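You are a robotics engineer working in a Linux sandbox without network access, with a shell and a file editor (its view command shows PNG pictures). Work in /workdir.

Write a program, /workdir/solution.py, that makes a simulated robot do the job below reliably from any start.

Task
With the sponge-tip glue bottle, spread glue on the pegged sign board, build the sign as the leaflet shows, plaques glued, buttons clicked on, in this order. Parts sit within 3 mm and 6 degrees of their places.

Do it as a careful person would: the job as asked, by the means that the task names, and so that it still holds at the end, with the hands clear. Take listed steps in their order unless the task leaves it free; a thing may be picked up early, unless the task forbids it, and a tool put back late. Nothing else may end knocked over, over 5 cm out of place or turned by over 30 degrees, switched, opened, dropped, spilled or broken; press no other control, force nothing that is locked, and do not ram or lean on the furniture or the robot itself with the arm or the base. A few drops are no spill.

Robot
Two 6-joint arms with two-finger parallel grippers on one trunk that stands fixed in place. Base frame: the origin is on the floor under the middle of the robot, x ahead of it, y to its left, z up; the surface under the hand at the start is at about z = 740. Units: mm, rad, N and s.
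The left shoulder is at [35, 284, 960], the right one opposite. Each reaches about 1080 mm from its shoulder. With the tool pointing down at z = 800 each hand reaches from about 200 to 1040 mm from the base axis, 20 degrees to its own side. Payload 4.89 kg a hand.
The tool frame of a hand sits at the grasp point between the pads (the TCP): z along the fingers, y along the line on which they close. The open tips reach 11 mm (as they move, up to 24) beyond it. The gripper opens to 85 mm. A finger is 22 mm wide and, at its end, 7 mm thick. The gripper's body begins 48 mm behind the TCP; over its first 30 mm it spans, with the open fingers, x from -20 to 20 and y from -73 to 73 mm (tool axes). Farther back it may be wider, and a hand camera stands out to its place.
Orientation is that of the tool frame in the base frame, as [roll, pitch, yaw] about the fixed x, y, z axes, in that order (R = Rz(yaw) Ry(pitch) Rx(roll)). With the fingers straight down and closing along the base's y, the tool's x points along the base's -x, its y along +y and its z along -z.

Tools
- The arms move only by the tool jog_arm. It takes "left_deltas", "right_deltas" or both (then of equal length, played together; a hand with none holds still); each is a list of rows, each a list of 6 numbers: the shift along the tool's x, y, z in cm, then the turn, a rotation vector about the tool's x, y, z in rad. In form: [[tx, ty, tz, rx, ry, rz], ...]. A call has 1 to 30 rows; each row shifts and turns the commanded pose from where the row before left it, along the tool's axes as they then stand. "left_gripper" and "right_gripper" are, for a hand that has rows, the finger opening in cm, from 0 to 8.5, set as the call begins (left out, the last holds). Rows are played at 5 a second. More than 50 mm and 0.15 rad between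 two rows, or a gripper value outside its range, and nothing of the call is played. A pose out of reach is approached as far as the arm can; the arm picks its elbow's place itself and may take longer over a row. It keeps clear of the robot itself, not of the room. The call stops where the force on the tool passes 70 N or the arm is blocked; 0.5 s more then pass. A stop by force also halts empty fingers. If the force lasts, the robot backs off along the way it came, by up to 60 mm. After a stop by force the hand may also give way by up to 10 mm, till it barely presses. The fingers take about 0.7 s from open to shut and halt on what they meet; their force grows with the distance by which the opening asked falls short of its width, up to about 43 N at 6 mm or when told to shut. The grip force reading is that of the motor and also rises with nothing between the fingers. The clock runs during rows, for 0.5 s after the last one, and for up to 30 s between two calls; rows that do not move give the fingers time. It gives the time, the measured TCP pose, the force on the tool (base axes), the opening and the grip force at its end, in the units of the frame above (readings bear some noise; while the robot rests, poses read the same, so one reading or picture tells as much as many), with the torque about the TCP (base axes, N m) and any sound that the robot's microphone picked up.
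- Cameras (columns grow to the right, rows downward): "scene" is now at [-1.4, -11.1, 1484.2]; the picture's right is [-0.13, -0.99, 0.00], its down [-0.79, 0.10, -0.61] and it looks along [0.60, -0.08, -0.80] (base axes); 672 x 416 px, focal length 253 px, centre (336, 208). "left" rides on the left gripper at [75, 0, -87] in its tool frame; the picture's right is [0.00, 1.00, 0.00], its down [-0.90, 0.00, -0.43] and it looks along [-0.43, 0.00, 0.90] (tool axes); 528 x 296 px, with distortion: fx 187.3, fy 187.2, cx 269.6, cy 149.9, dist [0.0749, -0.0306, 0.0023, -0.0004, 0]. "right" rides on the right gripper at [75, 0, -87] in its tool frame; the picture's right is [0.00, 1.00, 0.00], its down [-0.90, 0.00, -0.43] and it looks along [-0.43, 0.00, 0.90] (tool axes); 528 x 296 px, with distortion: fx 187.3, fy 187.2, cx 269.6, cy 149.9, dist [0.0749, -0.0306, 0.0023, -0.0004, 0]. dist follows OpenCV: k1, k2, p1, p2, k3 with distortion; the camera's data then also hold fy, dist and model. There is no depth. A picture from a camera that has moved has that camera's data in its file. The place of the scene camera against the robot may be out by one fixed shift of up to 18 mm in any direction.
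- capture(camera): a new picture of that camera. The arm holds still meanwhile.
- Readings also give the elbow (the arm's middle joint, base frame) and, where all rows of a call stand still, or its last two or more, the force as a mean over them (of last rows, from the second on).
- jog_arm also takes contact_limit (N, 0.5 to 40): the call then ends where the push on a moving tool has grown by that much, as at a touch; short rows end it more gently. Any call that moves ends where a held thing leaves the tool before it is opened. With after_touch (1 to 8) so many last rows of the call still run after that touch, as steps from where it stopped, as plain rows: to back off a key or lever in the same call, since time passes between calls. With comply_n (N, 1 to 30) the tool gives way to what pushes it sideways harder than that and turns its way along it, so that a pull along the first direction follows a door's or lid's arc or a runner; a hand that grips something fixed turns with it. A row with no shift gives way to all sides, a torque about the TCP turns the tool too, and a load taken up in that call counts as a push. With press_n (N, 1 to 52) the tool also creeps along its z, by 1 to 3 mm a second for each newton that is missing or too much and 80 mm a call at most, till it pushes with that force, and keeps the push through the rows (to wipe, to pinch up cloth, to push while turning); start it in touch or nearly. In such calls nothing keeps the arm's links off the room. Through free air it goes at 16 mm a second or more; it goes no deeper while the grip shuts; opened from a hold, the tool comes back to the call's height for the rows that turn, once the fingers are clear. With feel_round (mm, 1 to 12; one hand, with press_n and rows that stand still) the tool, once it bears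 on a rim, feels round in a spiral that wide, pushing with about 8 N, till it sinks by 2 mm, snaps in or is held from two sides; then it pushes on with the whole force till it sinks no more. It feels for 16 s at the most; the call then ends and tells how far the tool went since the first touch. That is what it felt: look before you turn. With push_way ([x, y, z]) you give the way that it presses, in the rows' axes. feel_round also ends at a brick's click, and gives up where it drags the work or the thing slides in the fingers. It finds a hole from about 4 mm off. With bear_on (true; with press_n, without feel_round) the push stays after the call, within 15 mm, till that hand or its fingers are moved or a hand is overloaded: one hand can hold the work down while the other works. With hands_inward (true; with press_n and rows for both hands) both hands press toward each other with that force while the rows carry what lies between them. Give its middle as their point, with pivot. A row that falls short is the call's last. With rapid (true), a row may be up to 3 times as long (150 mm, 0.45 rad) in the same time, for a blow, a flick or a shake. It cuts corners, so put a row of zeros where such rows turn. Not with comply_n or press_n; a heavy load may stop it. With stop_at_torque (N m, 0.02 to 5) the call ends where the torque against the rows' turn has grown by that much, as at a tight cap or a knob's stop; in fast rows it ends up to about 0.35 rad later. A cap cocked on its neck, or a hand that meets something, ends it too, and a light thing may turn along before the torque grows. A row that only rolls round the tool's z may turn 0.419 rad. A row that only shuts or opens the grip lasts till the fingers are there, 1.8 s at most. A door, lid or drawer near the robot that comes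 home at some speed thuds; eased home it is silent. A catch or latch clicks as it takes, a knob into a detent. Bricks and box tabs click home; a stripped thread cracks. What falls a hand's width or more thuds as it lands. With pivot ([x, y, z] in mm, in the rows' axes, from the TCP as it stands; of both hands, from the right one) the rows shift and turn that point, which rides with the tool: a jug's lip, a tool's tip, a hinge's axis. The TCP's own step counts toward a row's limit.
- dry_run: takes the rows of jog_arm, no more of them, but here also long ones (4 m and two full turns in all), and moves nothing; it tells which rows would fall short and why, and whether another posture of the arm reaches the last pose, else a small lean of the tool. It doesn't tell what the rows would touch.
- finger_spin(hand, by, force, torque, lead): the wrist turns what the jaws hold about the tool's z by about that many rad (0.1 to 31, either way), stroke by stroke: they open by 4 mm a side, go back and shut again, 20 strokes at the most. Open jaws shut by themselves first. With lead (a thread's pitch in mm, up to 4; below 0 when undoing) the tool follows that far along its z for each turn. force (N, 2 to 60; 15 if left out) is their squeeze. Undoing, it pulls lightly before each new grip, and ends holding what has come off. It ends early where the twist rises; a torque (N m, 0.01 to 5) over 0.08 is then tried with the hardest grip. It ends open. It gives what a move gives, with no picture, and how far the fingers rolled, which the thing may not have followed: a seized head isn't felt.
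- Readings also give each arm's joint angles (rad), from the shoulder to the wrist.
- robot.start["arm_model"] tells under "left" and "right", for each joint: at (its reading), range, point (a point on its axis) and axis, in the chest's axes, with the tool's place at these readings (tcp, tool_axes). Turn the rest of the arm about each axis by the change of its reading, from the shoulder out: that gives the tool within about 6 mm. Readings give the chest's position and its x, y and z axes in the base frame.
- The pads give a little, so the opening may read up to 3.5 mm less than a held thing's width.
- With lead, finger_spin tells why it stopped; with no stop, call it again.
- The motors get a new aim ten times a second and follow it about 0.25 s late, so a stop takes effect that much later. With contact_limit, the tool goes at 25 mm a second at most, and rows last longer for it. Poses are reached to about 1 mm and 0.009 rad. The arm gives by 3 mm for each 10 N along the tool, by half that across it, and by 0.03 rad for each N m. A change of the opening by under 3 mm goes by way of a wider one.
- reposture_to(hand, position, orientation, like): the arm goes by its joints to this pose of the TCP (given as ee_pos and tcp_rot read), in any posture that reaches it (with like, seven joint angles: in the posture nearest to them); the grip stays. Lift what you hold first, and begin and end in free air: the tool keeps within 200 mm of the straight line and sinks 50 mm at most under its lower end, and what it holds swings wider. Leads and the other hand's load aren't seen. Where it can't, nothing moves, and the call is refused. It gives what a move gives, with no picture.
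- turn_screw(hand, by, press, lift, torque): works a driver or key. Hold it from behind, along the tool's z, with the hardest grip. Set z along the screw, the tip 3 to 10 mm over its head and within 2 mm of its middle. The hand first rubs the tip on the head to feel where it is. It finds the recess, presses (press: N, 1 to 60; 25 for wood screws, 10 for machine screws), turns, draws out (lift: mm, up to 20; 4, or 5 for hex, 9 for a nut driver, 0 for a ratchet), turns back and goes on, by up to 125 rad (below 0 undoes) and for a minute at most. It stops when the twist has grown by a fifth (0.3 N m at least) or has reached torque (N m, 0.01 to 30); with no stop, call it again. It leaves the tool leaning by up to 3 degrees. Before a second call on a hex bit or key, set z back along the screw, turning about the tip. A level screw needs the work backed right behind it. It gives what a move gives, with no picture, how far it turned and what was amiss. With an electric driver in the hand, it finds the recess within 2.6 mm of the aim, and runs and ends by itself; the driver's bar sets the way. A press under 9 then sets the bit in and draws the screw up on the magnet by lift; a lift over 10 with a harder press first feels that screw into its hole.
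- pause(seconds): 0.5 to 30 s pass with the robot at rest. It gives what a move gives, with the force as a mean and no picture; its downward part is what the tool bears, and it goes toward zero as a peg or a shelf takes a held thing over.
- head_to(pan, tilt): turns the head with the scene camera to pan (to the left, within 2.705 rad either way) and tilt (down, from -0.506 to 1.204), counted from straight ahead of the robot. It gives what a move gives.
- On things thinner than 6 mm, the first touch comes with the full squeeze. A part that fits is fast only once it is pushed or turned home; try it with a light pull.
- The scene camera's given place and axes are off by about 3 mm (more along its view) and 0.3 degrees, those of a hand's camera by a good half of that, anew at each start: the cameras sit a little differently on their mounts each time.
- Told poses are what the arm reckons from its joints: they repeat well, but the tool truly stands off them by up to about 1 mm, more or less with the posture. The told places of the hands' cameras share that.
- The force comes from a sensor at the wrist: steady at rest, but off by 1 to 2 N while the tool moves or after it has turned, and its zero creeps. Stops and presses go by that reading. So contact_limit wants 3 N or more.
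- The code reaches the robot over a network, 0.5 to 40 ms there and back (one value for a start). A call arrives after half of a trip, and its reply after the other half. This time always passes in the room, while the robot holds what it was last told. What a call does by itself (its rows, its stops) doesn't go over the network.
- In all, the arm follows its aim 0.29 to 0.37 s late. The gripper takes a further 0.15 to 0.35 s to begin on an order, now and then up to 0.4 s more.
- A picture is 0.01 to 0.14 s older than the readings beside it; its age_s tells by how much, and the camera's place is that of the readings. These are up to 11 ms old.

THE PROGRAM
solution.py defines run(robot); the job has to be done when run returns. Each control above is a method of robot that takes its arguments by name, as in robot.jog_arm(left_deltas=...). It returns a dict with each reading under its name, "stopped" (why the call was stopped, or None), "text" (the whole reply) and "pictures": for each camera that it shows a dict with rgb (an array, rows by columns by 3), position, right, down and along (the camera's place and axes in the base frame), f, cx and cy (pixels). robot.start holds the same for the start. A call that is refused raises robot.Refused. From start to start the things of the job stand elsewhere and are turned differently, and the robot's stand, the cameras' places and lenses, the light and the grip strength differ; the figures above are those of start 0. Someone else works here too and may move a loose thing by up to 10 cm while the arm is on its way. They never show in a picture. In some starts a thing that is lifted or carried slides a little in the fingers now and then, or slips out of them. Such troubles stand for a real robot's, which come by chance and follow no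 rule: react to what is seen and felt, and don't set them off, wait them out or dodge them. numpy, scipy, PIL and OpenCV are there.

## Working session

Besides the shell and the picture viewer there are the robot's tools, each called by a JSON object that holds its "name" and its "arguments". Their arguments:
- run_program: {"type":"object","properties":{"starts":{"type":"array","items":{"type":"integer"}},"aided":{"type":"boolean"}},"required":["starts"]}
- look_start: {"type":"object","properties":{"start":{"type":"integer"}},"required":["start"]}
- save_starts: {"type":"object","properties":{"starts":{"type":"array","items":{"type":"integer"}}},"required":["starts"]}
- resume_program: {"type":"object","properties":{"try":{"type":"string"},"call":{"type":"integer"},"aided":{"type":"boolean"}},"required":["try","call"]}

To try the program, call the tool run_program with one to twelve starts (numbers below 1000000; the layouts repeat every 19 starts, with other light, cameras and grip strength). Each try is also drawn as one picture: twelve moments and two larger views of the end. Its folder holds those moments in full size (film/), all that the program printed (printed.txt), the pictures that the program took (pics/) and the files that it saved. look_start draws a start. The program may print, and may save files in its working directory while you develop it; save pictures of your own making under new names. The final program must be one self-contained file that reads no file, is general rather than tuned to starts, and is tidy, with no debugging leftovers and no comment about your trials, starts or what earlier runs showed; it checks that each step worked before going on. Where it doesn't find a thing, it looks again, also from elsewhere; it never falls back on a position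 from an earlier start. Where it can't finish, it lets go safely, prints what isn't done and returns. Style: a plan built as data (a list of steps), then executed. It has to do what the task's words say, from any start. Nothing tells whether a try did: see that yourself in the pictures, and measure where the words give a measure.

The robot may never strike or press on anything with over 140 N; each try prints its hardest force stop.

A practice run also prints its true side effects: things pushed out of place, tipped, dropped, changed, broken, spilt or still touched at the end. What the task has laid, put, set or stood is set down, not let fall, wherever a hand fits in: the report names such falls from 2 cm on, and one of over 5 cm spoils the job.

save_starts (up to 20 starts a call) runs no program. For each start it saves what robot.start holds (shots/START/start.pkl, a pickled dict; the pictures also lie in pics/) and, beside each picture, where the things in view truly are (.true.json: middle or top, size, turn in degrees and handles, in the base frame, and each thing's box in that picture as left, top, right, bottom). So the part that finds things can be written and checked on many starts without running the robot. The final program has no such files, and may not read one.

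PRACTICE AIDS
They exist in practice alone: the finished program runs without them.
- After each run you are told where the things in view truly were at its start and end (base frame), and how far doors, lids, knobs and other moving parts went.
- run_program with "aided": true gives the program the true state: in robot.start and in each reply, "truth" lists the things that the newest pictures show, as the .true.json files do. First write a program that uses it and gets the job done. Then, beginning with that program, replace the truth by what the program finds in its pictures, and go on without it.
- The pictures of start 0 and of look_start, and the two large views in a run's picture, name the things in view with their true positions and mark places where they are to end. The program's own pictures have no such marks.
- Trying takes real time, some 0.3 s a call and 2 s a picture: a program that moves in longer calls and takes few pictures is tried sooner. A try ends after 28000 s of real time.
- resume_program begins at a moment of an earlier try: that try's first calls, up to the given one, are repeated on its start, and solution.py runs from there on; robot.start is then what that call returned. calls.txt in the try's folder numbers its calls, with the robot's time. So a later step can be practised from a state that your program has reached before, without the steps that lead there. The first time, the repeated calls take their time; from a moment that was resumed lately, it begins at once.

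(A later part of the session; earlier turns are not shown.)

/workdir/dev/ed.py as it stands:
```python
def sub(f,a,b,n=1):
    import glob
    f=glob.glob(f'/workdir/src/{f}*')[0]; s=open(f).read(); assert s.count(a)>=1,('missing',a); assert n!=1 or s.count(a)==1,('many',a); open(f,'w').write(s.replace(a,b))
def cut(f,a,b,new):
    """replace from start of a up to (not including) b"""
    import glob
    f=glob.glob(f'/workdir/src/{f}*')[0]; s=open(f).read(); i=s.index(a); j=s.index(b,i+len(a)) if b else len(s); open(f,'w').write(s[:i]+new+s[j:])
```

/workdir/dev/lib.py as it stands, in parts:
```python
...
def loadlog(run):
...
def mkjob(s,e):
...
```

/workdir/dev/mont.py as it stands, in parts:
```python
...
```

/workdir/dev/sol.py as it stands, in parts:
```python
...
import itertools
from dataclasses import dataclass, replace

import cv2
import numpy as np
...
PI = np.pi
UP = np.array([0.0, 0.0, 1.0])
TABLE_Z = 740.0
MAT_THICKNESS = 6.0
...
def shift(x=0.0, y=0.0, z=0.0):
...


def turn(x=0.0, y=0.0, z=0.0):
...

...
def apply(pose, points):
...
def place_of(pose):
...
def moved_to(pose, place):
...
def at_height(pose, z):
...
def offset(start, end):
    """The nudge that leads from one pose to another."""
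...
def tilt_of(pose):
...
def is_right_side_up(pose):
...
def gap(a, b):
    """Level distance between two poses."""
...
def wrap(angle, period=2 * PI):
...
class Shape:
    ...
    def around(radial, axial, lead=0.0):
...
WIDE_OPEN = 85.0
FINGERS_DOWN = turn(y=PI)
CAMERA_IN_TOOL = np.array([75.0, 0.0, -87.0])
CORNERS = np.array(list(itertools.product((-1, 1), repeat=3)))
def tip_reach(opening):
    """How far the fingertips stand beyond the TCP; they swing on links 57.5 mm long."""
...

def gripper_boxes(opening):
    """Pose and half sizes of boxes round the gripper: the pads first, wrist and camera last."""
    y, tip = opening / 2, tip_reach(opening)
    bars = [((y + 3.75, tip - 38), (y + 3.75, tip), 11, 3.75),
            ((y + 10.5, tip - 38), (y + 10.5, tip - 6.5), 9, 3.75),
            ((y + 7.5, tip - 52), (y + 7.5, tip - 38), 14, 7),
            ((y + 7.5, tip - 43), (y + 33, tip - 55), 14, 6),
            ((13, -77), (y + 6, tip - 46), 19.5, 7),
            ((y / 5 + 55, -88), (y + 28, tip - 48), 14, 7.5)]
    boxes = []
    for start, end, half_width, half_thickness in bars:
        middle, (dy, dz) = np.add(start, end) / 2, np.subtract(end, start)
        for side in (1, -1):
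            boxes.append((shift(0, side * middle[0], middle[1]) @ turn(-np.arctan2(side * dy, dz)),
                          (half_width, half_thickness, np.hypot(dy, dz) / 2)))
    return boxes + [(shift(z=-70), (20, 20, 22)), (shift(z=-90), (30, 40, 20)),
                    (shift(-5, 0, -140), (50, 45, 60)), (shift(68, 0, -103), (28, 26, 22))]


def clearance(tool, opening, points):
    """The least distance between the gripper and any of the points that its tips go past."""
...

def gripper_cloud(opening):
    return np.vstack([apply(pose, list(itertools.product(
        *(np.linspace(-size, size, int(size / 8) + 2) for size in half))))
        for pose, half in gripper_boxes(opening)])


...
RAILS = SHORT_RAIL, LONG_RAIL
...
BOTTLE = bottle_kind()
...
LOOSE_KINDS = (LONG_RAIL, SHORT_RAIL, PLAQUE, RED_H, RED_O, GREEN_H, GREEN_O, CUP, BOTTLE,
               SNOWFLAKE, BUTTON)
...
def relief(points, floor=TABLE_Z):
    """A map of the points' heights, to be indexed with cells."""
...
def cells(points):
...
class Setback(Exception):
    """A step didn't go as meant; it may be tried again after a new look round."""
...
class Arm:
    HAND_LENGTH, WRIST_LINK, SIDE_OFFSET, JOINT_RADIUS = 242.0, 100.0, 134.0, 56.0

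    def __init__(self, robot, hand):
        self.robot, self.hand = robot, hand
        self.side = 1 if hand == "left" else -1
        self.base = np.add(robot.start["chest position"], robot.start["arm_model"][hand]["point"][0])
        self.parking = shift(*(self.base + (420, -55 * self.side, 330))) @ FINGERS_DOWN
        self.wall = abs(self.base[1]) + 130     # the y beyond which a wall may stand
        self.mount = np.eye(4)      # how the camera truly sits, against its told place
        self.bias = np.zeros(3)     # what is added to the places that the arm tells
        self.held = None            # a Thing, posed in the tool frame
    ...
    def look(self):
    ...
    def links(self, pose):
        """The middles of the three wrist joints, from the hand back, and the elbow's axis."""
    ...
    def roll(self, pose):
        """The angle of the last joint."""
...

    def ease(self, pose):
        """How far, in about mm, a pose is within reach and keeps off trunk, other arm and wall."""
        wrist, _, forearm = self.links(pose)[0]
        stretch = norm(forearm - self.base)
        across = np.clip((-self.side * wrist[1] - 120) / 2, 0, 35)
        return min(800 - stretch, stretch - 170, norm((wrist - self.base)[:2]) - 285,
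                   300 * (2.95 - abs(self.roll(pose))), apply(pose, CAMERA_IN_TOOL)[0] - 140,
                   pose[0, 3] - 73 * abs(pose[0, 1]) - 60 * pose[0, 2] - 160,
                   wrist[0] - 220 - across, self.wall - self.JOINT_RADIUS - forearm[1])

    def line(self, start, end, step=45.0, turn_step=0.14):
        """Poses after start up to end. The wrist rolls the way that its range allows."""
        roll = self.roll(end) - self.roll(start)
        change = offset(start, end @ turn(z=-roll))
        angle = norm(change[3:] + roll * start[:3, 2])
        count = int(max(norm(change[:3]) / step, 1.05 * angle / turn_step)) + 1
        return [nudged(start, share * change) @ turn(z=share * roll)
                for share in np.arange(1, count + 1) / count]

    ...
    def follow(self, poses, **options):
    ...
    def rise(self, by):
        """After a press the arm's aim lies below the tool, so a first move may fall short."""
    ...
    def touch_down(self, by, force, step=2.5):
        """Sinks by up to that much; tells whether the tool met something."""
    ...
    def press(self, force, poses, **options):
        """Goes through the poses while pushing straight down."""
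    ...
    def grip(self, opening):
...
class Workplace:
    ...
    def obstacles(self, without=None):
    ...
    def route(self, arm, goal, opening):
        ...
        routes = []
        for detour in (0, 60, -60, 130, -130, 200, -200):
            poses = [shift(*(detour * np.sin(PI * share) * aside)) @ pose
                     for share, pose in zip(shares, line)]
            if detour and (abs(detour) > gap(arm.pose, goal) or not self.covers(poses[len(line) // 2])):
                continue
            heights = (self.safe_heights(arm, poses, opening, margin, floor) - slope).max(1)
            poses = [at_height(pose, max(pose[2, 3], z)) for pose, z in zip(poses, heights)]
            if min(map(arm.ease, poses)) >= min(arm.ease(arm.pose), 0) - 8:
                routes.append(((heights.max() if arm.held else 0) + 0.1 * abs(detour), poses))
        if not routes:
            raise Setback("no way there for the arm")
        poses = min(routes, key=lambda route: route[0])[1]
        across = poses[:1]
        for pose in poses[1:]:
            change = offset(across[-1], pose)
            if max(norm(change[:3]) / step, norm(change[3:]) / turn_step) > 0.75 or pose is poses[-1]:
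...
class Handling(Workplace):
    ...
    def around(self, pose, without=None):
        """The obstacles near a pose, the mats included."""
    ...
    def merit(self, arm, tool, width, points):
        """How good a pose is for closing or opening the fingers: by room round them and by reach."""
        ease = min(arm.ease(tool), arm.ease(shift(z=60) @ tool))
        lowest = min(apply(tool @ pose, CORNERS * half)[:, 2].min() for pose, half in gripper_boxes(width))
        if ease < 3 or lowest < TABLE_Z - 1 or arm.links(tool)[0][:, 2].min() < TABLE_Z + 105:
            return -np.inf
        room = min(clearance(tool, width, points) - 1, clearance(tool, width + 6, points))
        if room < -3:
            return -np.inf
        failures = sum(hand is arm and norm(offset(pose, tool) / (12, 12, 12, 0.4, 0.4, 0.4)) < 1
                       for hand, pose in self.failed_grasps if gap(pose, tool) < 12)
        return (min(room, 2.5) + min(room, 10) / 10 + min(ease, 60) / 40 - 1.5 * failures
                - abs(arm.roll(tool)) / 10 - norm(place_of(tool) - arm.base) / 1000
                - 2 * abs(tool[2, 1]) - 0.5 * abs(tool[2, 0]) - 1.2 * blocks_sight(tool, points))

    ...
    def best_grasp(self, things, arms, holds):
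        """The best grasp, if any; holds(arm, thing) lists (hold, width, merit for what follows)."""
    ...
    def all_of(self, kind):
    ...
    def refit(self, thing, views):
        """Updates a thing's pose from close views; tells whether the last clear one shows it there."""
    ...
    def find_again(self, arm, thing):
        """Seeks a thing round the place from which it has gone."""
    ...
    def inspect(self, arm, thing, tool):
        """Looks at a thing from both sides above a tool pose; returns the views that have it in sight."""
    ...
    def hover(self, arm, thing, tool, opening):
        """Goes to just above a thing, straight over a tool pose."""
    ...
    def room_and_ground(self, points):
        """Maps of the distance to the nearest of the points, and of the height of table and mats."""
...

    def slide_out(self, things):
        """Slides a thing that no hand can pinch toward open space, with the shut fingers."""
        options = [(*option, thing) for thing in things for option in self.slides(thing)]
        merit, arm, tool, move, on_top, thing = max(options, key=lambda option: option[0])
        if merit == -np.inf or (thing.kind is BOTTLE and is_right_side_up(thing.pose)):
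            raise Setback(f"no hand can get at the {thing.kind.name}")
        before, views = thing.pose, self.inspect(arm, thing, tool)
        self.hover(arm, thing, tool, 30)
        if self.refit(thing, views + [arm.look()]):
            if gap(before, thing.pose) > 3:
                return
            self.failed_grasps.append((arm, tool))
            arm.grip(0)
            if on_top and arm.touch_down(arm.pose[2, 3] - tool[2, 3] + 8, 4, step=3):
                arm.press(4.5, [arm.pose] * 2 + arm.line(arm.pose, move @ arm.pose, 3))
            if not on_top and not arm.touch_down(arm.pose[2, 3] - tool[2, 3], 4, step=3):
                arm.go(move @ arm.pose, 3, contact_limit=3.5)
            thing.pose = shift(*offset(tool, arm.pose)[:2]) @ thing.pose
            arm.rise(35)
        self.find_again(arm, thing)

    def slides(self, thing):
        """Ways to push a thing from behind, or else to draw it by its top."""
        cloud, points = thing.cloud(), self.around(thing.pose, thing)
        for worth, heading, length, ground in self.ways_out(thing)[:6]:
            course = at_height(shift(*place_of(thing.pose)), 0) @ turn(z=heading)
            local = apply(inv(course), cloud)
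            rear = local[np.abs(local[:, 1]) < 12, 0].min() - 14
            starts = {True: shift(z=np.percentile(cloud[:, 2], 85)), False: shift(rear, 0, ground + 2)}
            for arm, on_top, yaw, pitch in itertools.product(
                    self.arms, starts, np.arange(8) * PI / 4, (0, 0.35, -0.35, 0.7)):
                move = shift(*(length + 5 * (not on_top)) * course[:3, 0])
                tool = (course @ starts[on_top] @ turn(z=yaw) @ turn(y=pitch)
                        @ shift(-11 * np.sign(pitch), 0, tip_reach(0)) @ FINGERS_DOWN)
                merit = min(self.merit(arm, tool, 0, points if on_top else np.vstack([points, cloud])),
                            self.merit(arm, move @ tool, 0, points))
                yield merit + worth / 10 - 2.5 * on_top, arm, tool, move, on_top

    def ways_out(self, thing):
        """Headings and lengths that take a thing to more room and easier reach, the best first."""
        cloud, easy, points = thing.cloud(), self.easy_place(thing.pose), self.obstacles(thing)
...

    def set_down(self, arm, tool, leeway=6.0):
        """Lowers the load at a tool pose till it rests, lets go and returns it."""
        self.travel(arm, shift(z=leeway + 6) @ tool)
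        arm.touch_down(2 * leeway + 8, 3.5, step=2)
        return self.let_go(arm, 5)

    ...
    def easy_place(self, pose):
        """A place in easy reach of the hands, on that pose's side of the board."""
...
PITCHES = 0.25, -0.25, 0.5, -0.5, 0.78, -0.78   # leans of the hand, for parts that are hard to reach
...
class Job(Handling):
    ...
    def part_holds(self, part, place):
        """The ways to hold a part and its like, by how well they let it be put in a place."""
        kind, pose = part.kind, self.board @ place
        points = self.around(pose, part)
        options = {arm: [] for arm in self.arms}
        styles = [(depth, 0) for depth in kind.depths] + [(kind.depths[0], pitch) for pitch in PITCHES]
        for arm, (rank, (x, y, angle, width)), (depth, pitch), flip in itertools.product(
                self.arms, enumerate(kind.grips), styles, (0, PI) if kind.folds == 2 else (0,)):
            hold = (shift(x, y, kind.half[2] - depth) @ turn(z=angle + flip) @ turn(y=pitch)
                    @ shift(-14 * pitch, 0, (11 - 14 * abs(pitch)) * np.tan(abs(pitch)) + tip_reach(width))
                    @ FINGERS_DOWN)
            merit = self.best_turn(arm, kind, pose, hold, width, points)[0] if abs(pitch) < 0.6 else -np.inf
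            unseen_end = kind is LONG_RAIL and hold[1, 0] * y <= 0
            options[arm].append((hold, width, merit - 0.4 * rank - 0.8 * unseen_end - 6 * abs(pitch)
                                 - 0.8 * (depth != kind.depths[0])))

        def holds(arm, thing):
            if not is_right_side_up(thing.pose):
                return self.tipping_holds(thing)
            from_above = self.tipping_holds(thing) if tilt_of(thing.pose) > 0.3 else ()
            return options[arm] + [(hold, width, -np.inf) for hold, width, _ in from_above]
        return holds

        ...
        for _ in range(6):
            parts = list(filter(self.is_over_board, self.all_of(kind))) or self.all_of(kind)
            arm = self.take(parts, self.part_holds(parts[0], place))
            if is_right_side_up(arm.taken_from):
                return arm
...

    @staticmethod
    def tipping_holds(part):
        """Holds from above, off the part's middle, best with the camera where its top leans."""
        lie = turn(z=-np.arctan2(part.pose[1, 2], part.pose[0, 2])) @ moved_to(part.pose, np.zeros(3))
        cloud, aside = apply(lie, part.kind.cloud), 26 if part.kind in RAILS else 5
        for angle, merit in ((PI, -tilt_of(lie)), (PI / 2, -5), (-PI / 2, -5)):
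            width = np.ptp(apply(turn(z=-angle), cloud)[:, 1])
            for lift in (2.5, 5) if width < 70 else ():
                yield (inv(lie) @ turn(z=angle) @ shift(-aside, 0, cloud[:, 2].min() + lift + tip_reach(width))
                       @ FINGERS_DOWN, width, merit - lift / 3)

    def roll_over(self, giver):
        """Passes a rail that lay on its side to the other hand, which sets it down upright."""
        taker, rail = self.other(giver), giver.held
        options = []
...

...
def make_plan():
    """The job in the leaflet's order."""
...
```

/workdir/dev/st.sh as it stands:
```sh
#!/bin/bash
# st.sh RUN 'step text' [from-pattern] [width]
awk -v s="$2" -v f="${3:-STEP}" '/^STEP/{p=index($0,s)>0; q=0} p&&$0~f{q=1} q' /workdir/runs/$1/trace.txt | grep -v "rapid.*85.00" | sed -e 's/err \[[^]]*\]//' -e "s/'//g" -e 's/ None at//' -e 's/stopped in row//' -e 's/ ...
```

```bash
cd /workdir && cat > /tmp/e.py <<'E'
from ed import *
sub('00','from dataclasses import dataclass, replace\n','from dataclasses import dataclass, replace\nfrom functools import lru_cache\n')
sub('20','def gripper_boxes(opening):','@lru_cache\ndef gripper_boxes(opening):')
sub('20','def gripper_cloud(opening):','@lru_cache\ndef gripper_cloud(opening):')
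cut('60','    def ease(self, pose):','    def line(','''    def ease(self, pose, opening=WIDE_OPEN):
        """How far, in about mm, a pose is within reach and keeps off trunk, other arm and wall."""
        wrist, _, forearm = self.links(pose)[0]
        stretch = norm(forearm - self.base)
        across = np.clip((-self.side * wrist[1] - 100) / 2, 0, 60)
        off_deck = np.maximum(apply(pose, gripper_cloud(opening)) - self.base - self.DECK_EDGE, 0)
        return min(800 - stretch, stretch - 170, norm((wrist - self.base)[:2]) - 283,
                   300 * (2.95 - abs(self.roll(pose))), apply(pose, CAMERA_IN_TOOL)[0] - 120,
                   norm(off_deck[:, ::2], axis=1).min() - 35, wrist[0] - 195 - across,
                   self.wall - self.JOINT_RADIUS - forearm[1])

''')
sub('60','''242.0, 100.0, 134.0, 56.0
''','''242.0, 100.0, 134.0, 56.0
    DECK_EDGE = (70, 0, -180)   # the front edge of the deck that the arms stand on, from a shoulder
''')
sub('70','''            if min(map(arm.ease, poses)) >= min(arm.ease(arm.pose), 0) - 8:''','''            if min(arm.ease(pose, opening) for pose in poses) >= min(arm.ease(arm.pose, opening), 0) - 5:''')
sub('80','''        ease = min(arm.ease(tool), arm.ease(shift(z=60) @ tool))
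        lowest = min(apply(tool @ pose, CORNERS * half)[:, 2].min() for pose, half in gripper_boxes(width))
''','''        ease = min(arm.ease(tool, width + 14), arm.ease(shift(z=60) @ tool))
        lowest = apply(tool, gripper_cloud(width))[:, 2].min()
''')
cut('80','    def slide_out(self, things):','    def set_down(','''    def slide_out(self, things):
        """Slides a thing that no hand can pinch toward open space, with the shut fingers."""
        options = [(*option, thing) for thing in things for option in self.slides(thing)]
        merit, arm, tool, end, on_top, thing = max(options, key=lambda option: option[0])
        if merit == -np.inf or (thing.kind is BOTTLE and is_right_side_up(thing.pose)):
            raise Setback(f"no hand can get at the {thing.kind.name}")
        before, views = thing.pose, self.inspect(arm, thing, tool)
        self.hover(arm, thing, tool, 30)
        if self.refit(thing, views + [arm.look()]):
            if gap(before, thing.pose) > 3:
                return
            self.failed_grasps.append((arm, tool))
            arm.grip(0)
            if on_top and arm.touch_down(arm.pose[2, 3] - tool[2, 3] + 8, 4, step=3):
                arm.press(4.5, [arm.pose] * 2 + arm.line(arm.pose, at_height(end, arm.pose[2, 3]), 3))
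            if not on_top and not arm.touch_down(arm.pose[2, 3] - tool[2, 3], 4, step=3):
                arm.follow(self.over_mats(arm.line(tool, end, 3)), contact_limit=3.5)
            thing.pose = shift(*offset(tool, arm.pose)[:2]) @ thing.pose
            arm.rise(35)
        self.find_again(arm, thing)

    def over_mats(self, tools):
        """The poses, each lifted as far as it takes for the shut fingers to clear the mats."""
        ground = cv2.dilate(relief(self.mats), np.ones((3, 3))) + 2
        clouds = (apply(tool, gripper_cloud(0)) for tool in tools)
        return [shift(z=max(0, (ground[cells(cloud)] - cloud[:, 2]).max())) @ tool
                for tool, cloud in zip(tools, clouds)]

    def slides(self, thing):
        """Ways to push a thing from behind, or else to draw it by its top."""
        cloud, points = thing.cloud(), self.around(thing.pose, thing)
        stances = [turn(z=yaw) @ turn(y=pitch) @ shift(-11 * np.sign(pitch), 0, tip_reach(0)) @ FINGERS_DOWN
                   for yaw in np.arange(8) * PI / 4 for pitch in (0, 0.35, -0.35, 0.7)]
        for (worth, heading, length), on_top in itertools.product(self.ways_out(thing)[:8], (False, True)):
            course = shift(*thing.pose[:2, 3]) @ turn(z=heading)
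            local = apply(inv(course), cloud)
            local = local[np.abs(local[:, 1]) < 12]
            rear = local[local[:, 0] < local[:, 0].min() + 6]
            start = (shift(z=np.percentile(cloud[:, 2], 85)) if on_top
                     else shift(rear[:, 0].min() - 14, 0, max(rear[:, 2].min(), TABLE_Z) + 2))
            move = shift(*(length + 5 * (not on_top)) * course[:3, 0])
            tools = self.over_mats([course @ start @ stance for stance in stances])
            for arm, tool in itertools.product(self.arms, tools):
                if on_top or apply(tool, gripper_cloud(0))[:, 2].min() < rear[:, 2].max() - 3:
                    merit = min(self.merit(arm, tool, 0, points if on_top else np.vstack([points, cloud])),
                                self.merit(arm, shift(z=MAT_THICKNESS) @ move @ tool, 0, points))
                    yield merit + worth / 10 - 2.5 * on_top, arm, tool, move @ tool, on_top

    def ways_out(self, thing):
        """Headings and lengths that take a thing to more room and easier reach, the best first."""
        cloud, easy, points = thing.cloud(), self.easy_place(thing.pose), self.obstacles(thing)
        base = np.percentile(cloud[:, 2], 10)
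        room, ground = self.room_and_ground(points[points[:, 2] > base + 3])
        ways = []
        for heading, length in itertools.product(np.arange(24) * PI / 12, (15, 35, 65)):
            step = length * turn(z=heading)[:3, 0]
            path = cloud + np.linspace(0.3, 1, 8)[:, None, None] * step
            rooms, height = room[cells(path)].min(1), ground[cells(path)].max()
            worth = (min(rooms[-1], 25) - 8 * (rooms < 2).sum() - 40 * (height > base + 4)
                     + (gap(thing.pose, easy) - gap(shift(*step) @ thing.pose, easy)) / 3)
            ways.append((worth, heading, length))
        return sorted(ways, reverse=True)

''')
E
./py /tmp/e.py; cat > dev/slideplan.py <<'E'
from lib import *
run=sys.argv[1]; txt=sys.argv[2]; kind={k.name:k for k in LOOSE_KINDS}[sys.argv[3]]
V,L=loadlog(run); e=[e for k,e in L if k=='step' and txt in e['text']][0]
j=mkjob(int(run.split('start')[1]),e)
step=[s for s in make_plan() if s.arguments and s.arguments[0] is kind][-1]
for th in j.all_of(kind):
  print('--',place_of(th.pose),np.degrees(tilt_of(th.pose)))
  for it in range(5):
    holds=j.part_holds(th,step.arguments[1])
    g=j.best_grasp([th],j.arms,holds); tag='grasp'
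    if not g: g=j.best_grasp([th],j.arms,lambda a,t:[(h,w,max(l,-5)) for h,w,l in holds(a,t)]); tag='makeshift'
    if g: T=th.pose@g.hold; print(tag,g.arm.hand,g.merit,place_of(T),180-np.degrees(tilt_of(T)),'ease',g.arm.ease(T,g.width+14),'room',clearance(T,g.width,j.around(th.pose,th))); break
    t0=time.time(); print([(round(w),round(np.degrees(wrap(h))),l) for w,h,l in j.ways_out(th)[:8]])
    o=sorted(j.slides(th),key=lambda o:-o[0])
    for top in (False,True):
        for m,a,t,en,tp in [x for x in o if x[4]==top][:1]: print('  ',round(m,2),a.hand,place_of(t),offset(t,en)[:2],'axis',t[:3,2],tp,round(time.time()-t0,1))
    m,a,t,en,tp=o[0]; th.pose=en@inv(t)@th.pose
E
./py dev/slideplan.py 022_start74 'plaque 3' plaque; ./py dev/slideplan.py 022_start74 'plaque 3' button
```

```text
-- [230.27 352.37 748.06] 5.7748539375982215
[(31, -90, 35), (29, -105, 35), (27, -90, 15), (27, -105, 15), (26, -120, 35), (25, -120, 15), (25, -120, 65), (25, -75, 35)]
   5.54 right [268.22 421.07 774.41] [-10.   -17.32] axis [-0.09  0.33 -0.94] False 2.6
   4.48 left [235.26 347.38 779.36] [  0. -35.] axis [-0.46  0.46 -0.76] True 2.6
[(29, -60, 15), (29, -30, 15), (29, -45, 15), (29, -75, 15), (28, -90, 15), (27, -60, 35), (27, -45, 65), (26, -105, 15)]
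   5.51 left [206.11 407.18 770.21] [  5.18 -19.32] axis [-0.56  0.32 -0.76] False 2.4
   4.25 left [227.33 335.05 779.36] [ 10.61 -10.61] axis [-0.64  0.   -0.76] True 2.4
[(26, -30, 65), (25, -45, 15), (24, 60, 15), (24, 75, 15), (22, 90, 15), (22, -150, 15), (22, -135, 15), (21, 105, 15)]
   5.86 left [289.83 347.14 775.37] [-17.32 -10.  ] axis [-0.62  0.17 -0.76] False 3.6
   3.97 left [232.5  315.73 779.36] [ 10.61 -10.61] axis [-0.64  0.   -0.76] True 3.6
[(29, -15, 65), (28, 15, 15), (28, 30, 15), (27, 45, 35), (26, 45, 15), (26, -105, 15), (25, 0, 15), (25, 60, 15)]
   4.44 right [225.74 377.19 773.06] [ -5.18 -19.32] axis [-0.17  0.3  -0.94] False 2.2
   3.89 left [214.94 303.9  779.36] [ 62.79 -16.82] axis [-0.62  0.17 -0.76] True 2.2
[(28, 45, 35), (27, 30, 35), (26, 60, 35), (24, 75, 15), (24, -120, 15), (23, 90, 15), (23, 60, 15), (23, -135, 15)]
   5.95 left [263.34 336.82 775.28] [-14.14 -14.14] axis [-0.46  0.46 -0.76] False 2.5
   3.72 left [210.01 286.41 779.36] [24.75 24.75] axis [-0.64  0.   -0.76] True 2.5
-- [ 605.55 -270.23  747.  ] 1.7985081614169034
grasp right 7.963234376721558 [ 605.17 -270.72  766.75] 1.798508161416919 ease 275.5458506048632 room 14.53629637804126
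-- [ 498.5  -276.62  751.2 ] 87.66131912907149
grasp right 1.093367005129104 [ 501.1  -280.88  772.22] 0.0 ease 177.0602576851026 room 14.869029344135257
-- [ 212.62 -200.05  745.81] 89.0542025706015
[(29, -90, 65), (28, -90, 35), (28, -75, 15), (26, -90, 15), (25, -105, 15), (25, 75, 15), (25, -105, 35), (24, -120, 15)]
   2.06 left [ 210.63 -226.76  767.46] [ 5.18 19.32] axis [-0.32  0.56 -0.76] False 5.3
   2.99 left [ 216.15 -206.17  777.01] [ -3.88 -14.49] axis [-0.32  0.56 -0.76] True 5.3
[(30, -75, 35), (28, -60, 15), (27, -90, 65), (27, -75, 15), (27, -90, 35), (26, 60, 15), (26, -90, 15), (25, 75, 15)]
   1.98 left [ 206.75 -241.25  767.46] [ 5.18 19.32] axis [-0.32  0.56 -0.76] False 5.1
   3.26 left [ 212.27 -220.66  777.01] [  7.5  -12.99] axis [-0.32  0.56 -0.76] True 5.1
[(26, -90, 35), (26, -90, 65), (26, -90, 15), (25, -105, 15), (24, 90, 15), (23, -105, 35), (23, -120, 15), (23, 105, 15)]
   5.42 right [ 228.1  -252.53  773.45] [-5.18 19.32] axis [-0.56  0.32 -0.76] False 5.8
   3.28 left [ 221.23 -232.52  777.01] [  0. -35.] axis [-0.46  0.46 -0.76] True 5.8
[(28, -90, 65), (27, -75, 15), (27, -90, 35), (26, -90, 15), (25, -105, 15), (25, 75, 15), (24, -105, 35), (24, -120, 15)]
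   2.03 left [ 209.07 -234.92  767.46] [ 5.18 19.32] axis [-0.32  0.56 -0.76] False 5.2
   2.93 left [ 214.59 -214.33  777.01] [ -3.88 -14.49] axis [-0.32  0.56 -0.76] True 5.2
[(30, -75, 35), (29, -45, 15), (28, -60, 15), (28, 45, 15), (27, -75, 15), (27, -90, 65), (27, -90, 35), (26, 60, 15)]
   0.51 left [ 196.88 -242.99  767.46] [14.14 14.14] axis [-0.46  0.46 -0.76] False 4.8
   3.36 left [ 212.17 -227.7   777.01] [ 10.61 -10.61] axis [-0.46  0.46 -0.76] True 4.8
-- [201.28 -55.93 746.23] 89.5551507548501
[(33, -105, 65), (29, -90, 65), (29, -105, 35), (27, -120, 65), (27, -120, 35), (25, -120, 15), (24, -135, 35), (24, -135, 15)]
   5.51 left [199.8  -30.53 768.33] [  0. -70.] axis [-0.24  0.24 -0.94] False 3.2
   3.53 right [201.28 -55.93 775.95] [  0. -65.] axis [ 0. -0. -1.] True 3.2
[(39, -75, 65), (34, -90, 65), (33, -75, 35), (30, -90, 35), (28, -105, 65), (27, -105, 35), (26, -105, 15), (26, -90, 15)]
   4.91 right [ 199.8  -100.53  768.33] [  0. -20.] axis [-0.24  0.24 -0.94] False 4.1
   4.04 right [ 201.28 -125.93  775.95] [  9.06 -33.81] axis [ 0.  0. -1.] True 4.1
[(33, 0, 65), (32, -75, 35), (30, -45, 15), (30, -90, 35), (29, -60, 15), (28, -75, 15), (28, -30, 15), (27, -90, 15)]
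   1.27 right [ 199.8  -123.5   768.33] [  0. -40.] axis [-0.24 -0.24 -0.94] False 4.3
   3.73 right [ 206.28 -140.94  777.39] [65.  0.] axis [-0.46 -0.46 -0.76] True 4.3
grasp right -7.808318542716885 [ 263.71 -141.65  764.97] 0.0 ease 49.530393382523826 room -1.4182485565865477
```

```bash
cd /workdir && cat > /tmp/e.py <<'E'
from ed import *
cut('80','    def ways_out(self, thing):','    def set_down(','''    def ways_out(self, thing):
        """The best headings and lengths for taking a thing to more room and easier reach."""
        cloud, points = thing.cloud(), self.obstacles(thing)
        base = np.percentile(cloud[:, 2], 10)
        room, ground = self.room_and_ground(points[points[:, 2] > base + 3])
        level = max(base + 4, ground[cells(cloud)].max() if tilt_of(thing.pose) < 0.75 else 0)

        def worth(step):
            over = shift(*place_of(thing.pose) + step + 20 * UP) @ FINGERS_DOWN
            path = cloud + np.linspace(0.3, 1, 8)[:, None, None] * step
            rooms = room[cells(path)].min(1)
            return (min(rooms[-1], 25) / 2 + min(max(arm.ease(over) for arm in self.arms), 30)
                    - 3 * (rooms < 2).sum() - 60 * (ground[cells(path)].max() > level) - norm(step) / 50)

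        ways = sorted(((worth(length * turn(z=heading)[:3, 0]), heading, length)
                       for heading in np.arange(24) * PI / 12 for length in (15, 35, 65)), reverse=True)
        return [way for way in ways[:10] if way[0] >= min(ways[2][0], (ways[0][0] + worth(0 * UP)) / 2)]

''')
sub('80','self.ways_out(thing)[:8]','self.ways_out(thing)')
cut('90','    @staticmethod\n    def tipping_holds','    def roll_over','''    @staticmethod
    def tipping_holds(part):
        """Holds from above, off the part's middle, best with the camera where its top leans."""
        lie = turn(z=-np.arctan2(part.pose[1, 2], part.pose[0, 2])) @ moved_to(part.pose, np.zeros(3))
        cloud, aside = apply(lie, part.kind.cloud), 26 if part.kind in RAILS else 5
        for angle, merit in ((PI, -tilt_of(lie)), (PI / 2, -5), (-PI / 2, -5), (0, -np.inf)):
            width = np.ptp(apply(turn(z=-angle), cloud)[:, 1])
            foot = inv(lie) @ turn(z=angle) @ shift(z=cloud[:, 2].min())
            if width < 70:
                yield from ((foot @ shift(-aside, 0, lift) @ pinch(width), width, merit - lift / 3)
                            for lift in (2.5, 5))
                yield from ((foot @ shift(z=2.5) @ pinch(width, pitch), width, -np.inf) for pitch in PITCHES)

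''')
sub('90','''            hold = (shift(x, y, kind.half[2] - depth) @ turn(z=angle + flip) @ turn(y=pitch)
                    @ shift(-14 * pitch, 0, (11 - 14 * abs(pitch)) * np.tan(abs(pitch)) + tip_reach(width))
                    @ FINGERS_DOWN)
''','''            hold = shift(x, y, kind.half[2] - depth) @ turn(z=angle + flip) @ pinch(width, pitch)
''')
sub('20','''@lru_cache
def gripper_boxes''','''def pinch(width, pitch=0.0):
    """The tool pose, leaning by a pitch, that has the lowest part of the pads at the origin."""
    return (turn(y=pitch) @ shift(-14 * pitch, 0, (11 - 14 * abs(pitch)) * np.tan(abs(pitch)) + tip_reach(width))
            @ FINGERS_DOWN)


@lru_cache
def gripper_boxes''')
E
./py /tmp/e.py; ./py dev/slideplan.py 022_start74 'plaque 3' plaque; ./py dev/slideplan.py 022_start74 'plaque 3' button;  ./py dev/slideplan.py 022_start93 'plaque 3' button; ./py dev/slideplan.py 021_start55 'plaque 3' button
```

```text
-- [230.27 352.37 748.06] 5.7748539375982215
[(11, -30, 65), (11, 30, 65), (10, 60, 65), (8, 45, 65), (8, -15, 65), (8, 15, 65), (8, 0, 65), (5, -45, 65)]
   3.38 left [199.25 390.45 769.26] [ 49.5 -49.5] axis [-0.64  0.   -0.76] False 3.5
   2.53 left [236.38 348.84 779.36] [ 56.29 -32.5 ] axis [-0.56  0.32 -0.76] True 3.5
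grasp left 0.32534586777112806 [269.02 269.78 767.28] 30.704458019215252 ease 8.018151191432992 room 2.330363064445436
-- [ 605.55 -270.23  747.  ] 1.7985081614169034
grasp right 7.963234376721558 [ 605.17 -270.72  766.75] 1.798508161416919 ease 275.5458506048632 room 14.53629637804126
-- [ 498.5  -276.62  751.2 ] 87.66131912907149
grasp right 1.093367005129104 [ 501.1  -280.88  772.22] 0.0 ease 177.0602576851026 room 14.869029344135257
-- [ 212.62 -200.05  745.81] 89.0542025706015
[(21, 90, 65), (14, 90, 35), (11, 105, 65), (8, 105, 35)]
   -0.94 right [ 212.62 -224.03  768.33] [ 0. 70.] axis [-0.   -0.34 -0.94] False 2.9
   2.24 right [ 212.62 -193.    777.01] [ 0. 65.] axis [-0.   -0.64 -0.76] True 2.9
grasp right -4.537371447049228 [ 208.14 -132.84  764.5 ] 0.0 ease 9.622622302809646 room 2.761498443346782
-- [201.28 -55.93 746.23] 89.5551507548501
makeshift right -2.307066850497226 [203.93 -54.34 766.91] 14.323944878270595 ease 8.2091922367619 room 7.342400099793606
-- [ 213.55 -201.94  747.29] 1.1741242634819395
grasp left -1.707446420053484 [ 217.27 -207.54  769.29] 29.10459645764817 ease 11.862266204038818 room -0.28789952555361165
-- [ 605.4  -271.81  745.9 ] 88.11983202623718
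grasp right 1.4661275896705206 [ 603.9  -267.03  764.46] 0.0 ease 281.3884548048182 room 8.50359539686544
-- [201.92 -58.61 746.38] 1.0592329877768625
grasp right 6.837569223345042 [202.28 -58.63 766.13] 1.059232987776852 ease 8.897452252701896 room 15.195674645265228
-- [ 498.6  -278.87  751.05] 87.1212759442605
grasp right 1.1020109150818733 [ 501.24 -283.12  772.01] 0.0 ease 176.47000185038524 room 14.70762225340084
-- [202.93 -56.82 747.92] 1.2225050495949323
grasp right 6.826737544834863 [203.13 -56.45 767.67] 1.222505049594929 ease 9.058419139769853 room 15.628139143528529
-- [ 606.21 -271.69  747.37] 90.69909482221658
grasp right 1.6698277358057552 [ 606.46 -266.7   766.11] 8.537736562175269e-07 ease 284.17636198046745 room 9.51514788663888
-- [ 213.55 -201.28  746.2 ] 0.8744463505304917
grasp left -2.3187772238192754 [ 216.99 -206.65  768.31] 28.247674260619362 ease 10.84441198320625 room -0.8160030940578409
-- [ 499.34 -278.54  752.61] 87.33711415947937
grasp right 1.9308826722998327 [ 501.96 -282.8   771.09] 0.0 ease 177.14407326833492 room 14.743466203034561
```

```bash
cd /workdir && cat > /tmp/e.py <<'E'
from ed import *
sub('80','if gap(before, thing.pose) > 3:','if gap(before, thing.pose) > 3 or tilt_of(inv(before) @ thing.pose) > 0.4:')
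E
./py /tmp/e.py; dev/st.sh 022_start44 'spread' STEP 170 | head -36; for r in 48 53 54 57 66 69; do awk '/^STEP/{s=$0} /DO tamp/{printf "'$r' %s; ", s}' runs/022_start$r/trace.txt; done; echo; dev/st.sh 022_start57 'snowflake 2' load 170 | head -24
```

```text
STEP spread the glue
 choose right [ 707.63 -196.38 779.76] merit 5.67 hold [-10.04 0. 20.75] w 33 tilt 1.98 room 11.06
 . 86.90 l 9 {rapid: True} [ 481.13 364.66 1290.63] F [0.1, -0.4, -0.3] w 85.20 
 refit glue bottle [28, 29] True [0.81 0.79 0.79 0.79 0.79 0.87] col 1.00 moved [-0.5 0.7 -1.07 -0.15 -7.76 33.5 ] z 778.69 tilt 47.38 47.38
 choose right [ 707.13 -195.67 778.69] merit 5.68 hold [-10.04 0. 20.75] w 33 tilt 1.54 room 11.68
 . 93.20 r 5 {rapid: True} 44.68 at [ 715.85 -195.44 855.77] F [0.4, 0.0, 0.1] w 45.20 
 refit glue bottle [28, 29, 30] True [0.81 0.87 0.87 0.87 0.87 0.87] col 1.00 moved [ 0.19 -0.11 -0.54 0.02 4.08 -3.98] z 778.15 tilt 47.61 47.61
 . 95.20 r 6 {} [ 715.85 -196.04 851.97] F [0.2, 0.2, 0.4] w 45.20 settle x1
 . 98.70 r 14 {contact_limit: 6} [ 716.05 -196.44 800.17] F [0.3, -0.9, -0.3] w 45.20 
 . 100.20 r 1 {} 0 at [ 716.05 -196.44 800.07] F [0.0, -0.9, 0.2] w 32.80 
 . 101.20 r 2 {} [ 715.65 -196.44 810.47] F [-0.3, -0.1, -1.6] w 32.80 
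 . 104.80 r 14 {rapid: True} [608.15 -91.14 856.27] F [-4.4, 1.5, -1.0] w 32.80 
 load glue bottle 31 [0.73 0.79] change [-0.61 -0.09 0.89 -0.29 0.93 0.38] loose [-1.07 -0.04 1.73 -0.18 22.55 0.33]
 board 31 0.70 0.68 [ 0.4 -0.34 -3.37]
 . 106.80 r 6 {} [607.15 -93.24 846.07] F [-4.7, 1.9, -0.8] w 32.80 settle x1
 . 109.00 r 10 {contact_limit: 3} [607.25 -93.04 825.27] F [-0.1, 0.2, 0.5] w 32.80 8 : TOUCH 
 . 113.60 r 20 {press_n: 6} [608.35 0.66 825.27] F [-0.7, -0.9, 4.1] w 32.80 
 . 114.90 r 3 {} [608.05 0.66 854.57] F [-0.2, 0.0, -1.6] w 32.80 
 glue 32 115.00 0.00
 . 117.30 r 8 {rapid: True} [606.85 -91.14 856.97] F [0.0, 0.5, -0.6] w 32.80 
 load glue bottle 33 [0.75 0.79] change [-0.3 0.1 -0.22 0.1 2.75 -0.01] loose [-0.65 0.11 0.25 0.69 23.08 -0.53]
 board 33 0.68 0.68 [-0.19 0.01 0.47]
 . 119.30 r 6 {} [607.45 -91.54 846.97] F [-0.8, -0.5, -1.0] w 32.80 settle x1
 . 121.50 r 10 {contact_limit: 3} [607.55 -91.94 825.57] F [0.4, 0.7, 1.5] w 32.80 9 : TOUCH 
 . 126.20 r 20 {press_n: 6} [608.65 1.36 825.57] F [0.0, -1.1, 4.2] w 32.80 
 . 127.50 r 3 {} [607.55 2.16 854.77] F [0.3, 0.7, -1.2] w 32.80 
 glue 34 115.00 0.00
 . 129.80 r 8 {rapid: True} [ 608.05 -100.84 856.57] F [0.1, 0.6, -1.0] w 32.80 
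 load glue bottle 35 [0.72 0.75] change [-0.54 0.29 -0.15 0.48 2.43 -0.33] loose [-0.82 0.32 0.17 1.6 18.52 -1.78]
 board 35 0.69 0.69 [0.27 0.06 0. ]
 . 131.80 r 6 {} [ 607.55 -100.34 845.27] F [0.3, 1.0, -0.6] w 32.80 settle x1
 . 134.10 r 10 {contact_limit: 3} [ 607.65 -100.14 823.87] F [0.4, 0.2, 1.1] w 32.80 9 : TOUCH 
 . 138.70 r 20 {press_n: 6} [608.55 -7.84 823.87] F [-0.3, -2.3, 4.4] w 32.80 
 . 140.00 r 3 {} [607.95 -6.74 854.07] F [-0.3, 0.0, -1.6] w 32.80 
 glue 36 115.00 0.33
SETBACK the sponge leaves too little glue view 36 [0.75 0.69 0.69] [run, run, execute, execute, spread_glue]
48 STEP put on red H 3 of 3; 53 STEP put on red O 1 of 3; 53 STEP put on red O 3 of 3; 54 STEP put on plaque 1 of 3; 54 STEP put on plaque 2 of 3; 54 STEP put on plaque 3 of 3; 57 STEP put on snowflake 2 of 2; 57 STEP put on snowflake 2 of 2; 66 STEP put on long rail 1 of 2; 69 STEP put on red H 1 of 3; 69 STEP put on short rail 2 of 2; 
 load snowflake 69 [0.81 0.81] change [ 0.08 -0.22 -0. -0.02 -0.23 -8. ] loose [ -0.22 -0.21 0.34 -2.14 -17.89 -9.94]
 board 69 0.67 0.54 [-0.41 0.12 -6.75]
 . 404.80 r 6 {} [542.65 -37.55 792.86] F [-4.4, -1.4, -4.3] w 28.90 settle x6
 . 406.60 r 6 {contact_limit: 5} [543.05 -37.45 785.26] F [0.0, -0.1, 0.1] w 28.90 
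 . 407.90 r 3 {contact_limit: 6} [543.05 -37.95 786.06] F [-1.8, -1.9, 6.2] w 0.00 3 : TOUCH 
 . 412.00 r 17 {press_n: 7} [543.05 -37.65 786.06] F [-2.2, -1.5, 8.3] w 0.00 
 . 413.80 r 6 {press_n: 8} [543.05 -37.65 786.06] F [-2.3, -1.5, 8.1] w 0.00 
 . 415.30 r 1 {} 6.00 at [542.95 -37.75 786.46] F [-0.5, -0.1, 0.5] w 5.90 
 . 416.50 r 3 {} [542.25 -37.75 818.56] F [-0.1, 0.2, -0.6] w 5.90 
 DO tamp
 choose left [543.01 -37.53 758.7 ] merit 3.78 hold [ 0. 0. 29.29] w 14 tilt 0.00 room 6.19
 . 419.90 r 13 {rapid: True} [ 479.65 -362.65 1290.96] F [-0.2, 0.2, -0.7] w 5.90 
 . 423.40 l 14 {rapid: True} 14 at [542.08 -37.92 825.75] F [2.1, -0.6, -0.7] w 14.40 
 . 425.20 l 6 {} [543.48 -37.02 817.95] F [2.7, -1.0, -0.9] w 14.40 settle x1
 . 428.40 l 13 {contact_limit: 5} [543.88 -37.22 787.85] F [-0.6, -0.2, 1.1] w 14.40 13 : TOUCH 
 . 430.20 l 6 {press_n: 12.0} [544.08 -37.22 787.75] F [-3.1, 1.7, 11.8] w 14.80 
 . 431.40 l 3 {} [543.98 -36.92 817.55] F [0.0, 0.5, -0.1] w 14.40 
TRUTH surprise 70 pegged sign board [589. -30. 761.] -92.00 0
TRUTH surprise 70 gingham plaque [496. -26. 758.] 88.00 0
TRUTH surprise 70 gingham plaque [589. -31. 758.] -92.00 1
TRUTH surprise 70 gingham plaque [683. -34. 758.] 87.00 0
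TRUTH surprise 70 gold snowflake [636. -31. 759.] -93.00 0
SETBACK the board has moved view 70 [0.67 0.33 0.37] [mount, check_seat, follow_board]
 . 433.20 l 5 {} [543.68 -37.22 879.85] F [0.5, 0.0, -0.5] w 14.40 
```

```bash
cd /workdir && ls && ls src dev && wc -l src/*.py && cat build.sh
```

```text
build.sh
dev
pics
py
runs
shots
solution.py
src
start0
v
dev:
ages.py
b1.py
b2.py
base.py
bdata.py
cal.py
det.py
dropsurveys.txt
ed.py
hooks.py
hooks2.py
lib.py
mkresume.py
mont.py
moves.py
parts.py
pegs.py
pegs2.py
reach.py
reach2.py
resume.py
reval.py
sdata.py
seval.py
slideplan.py
sol.py
src_v1
src_v2
src_v3
src_v4
st.sh
sum.sh
t1.py
thr.py
u.py
x1.py
x2.py
x3.py
x4.py
x5.py
x6.py

src:
00_head.py
10_shapes.py
20_gripper.py
30_view.py
40_kinds.py
50_search.py
60_arm.py
70_table.py
80_hands.py
90_job.py
   107 src/00_head.py
   153 src/10_shapes.py
    65 src/20_gripper.py
   216 src/30_view.py
   203 src/40_kinds.py
   215 src/50_search.py
   141 src/60_arm.py
   234 src/70_table.py
   315 src/80_hands.py
   440 src/90_job.py
  2089 total
#!/bin/bash
# build.sh [extra dev files]
cd /workdir; cat src/[0-9]*.py "$@" > solution.py; python3 -m pyflakes solution.py 2>/dev/null; python3 -c "import solution"
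```

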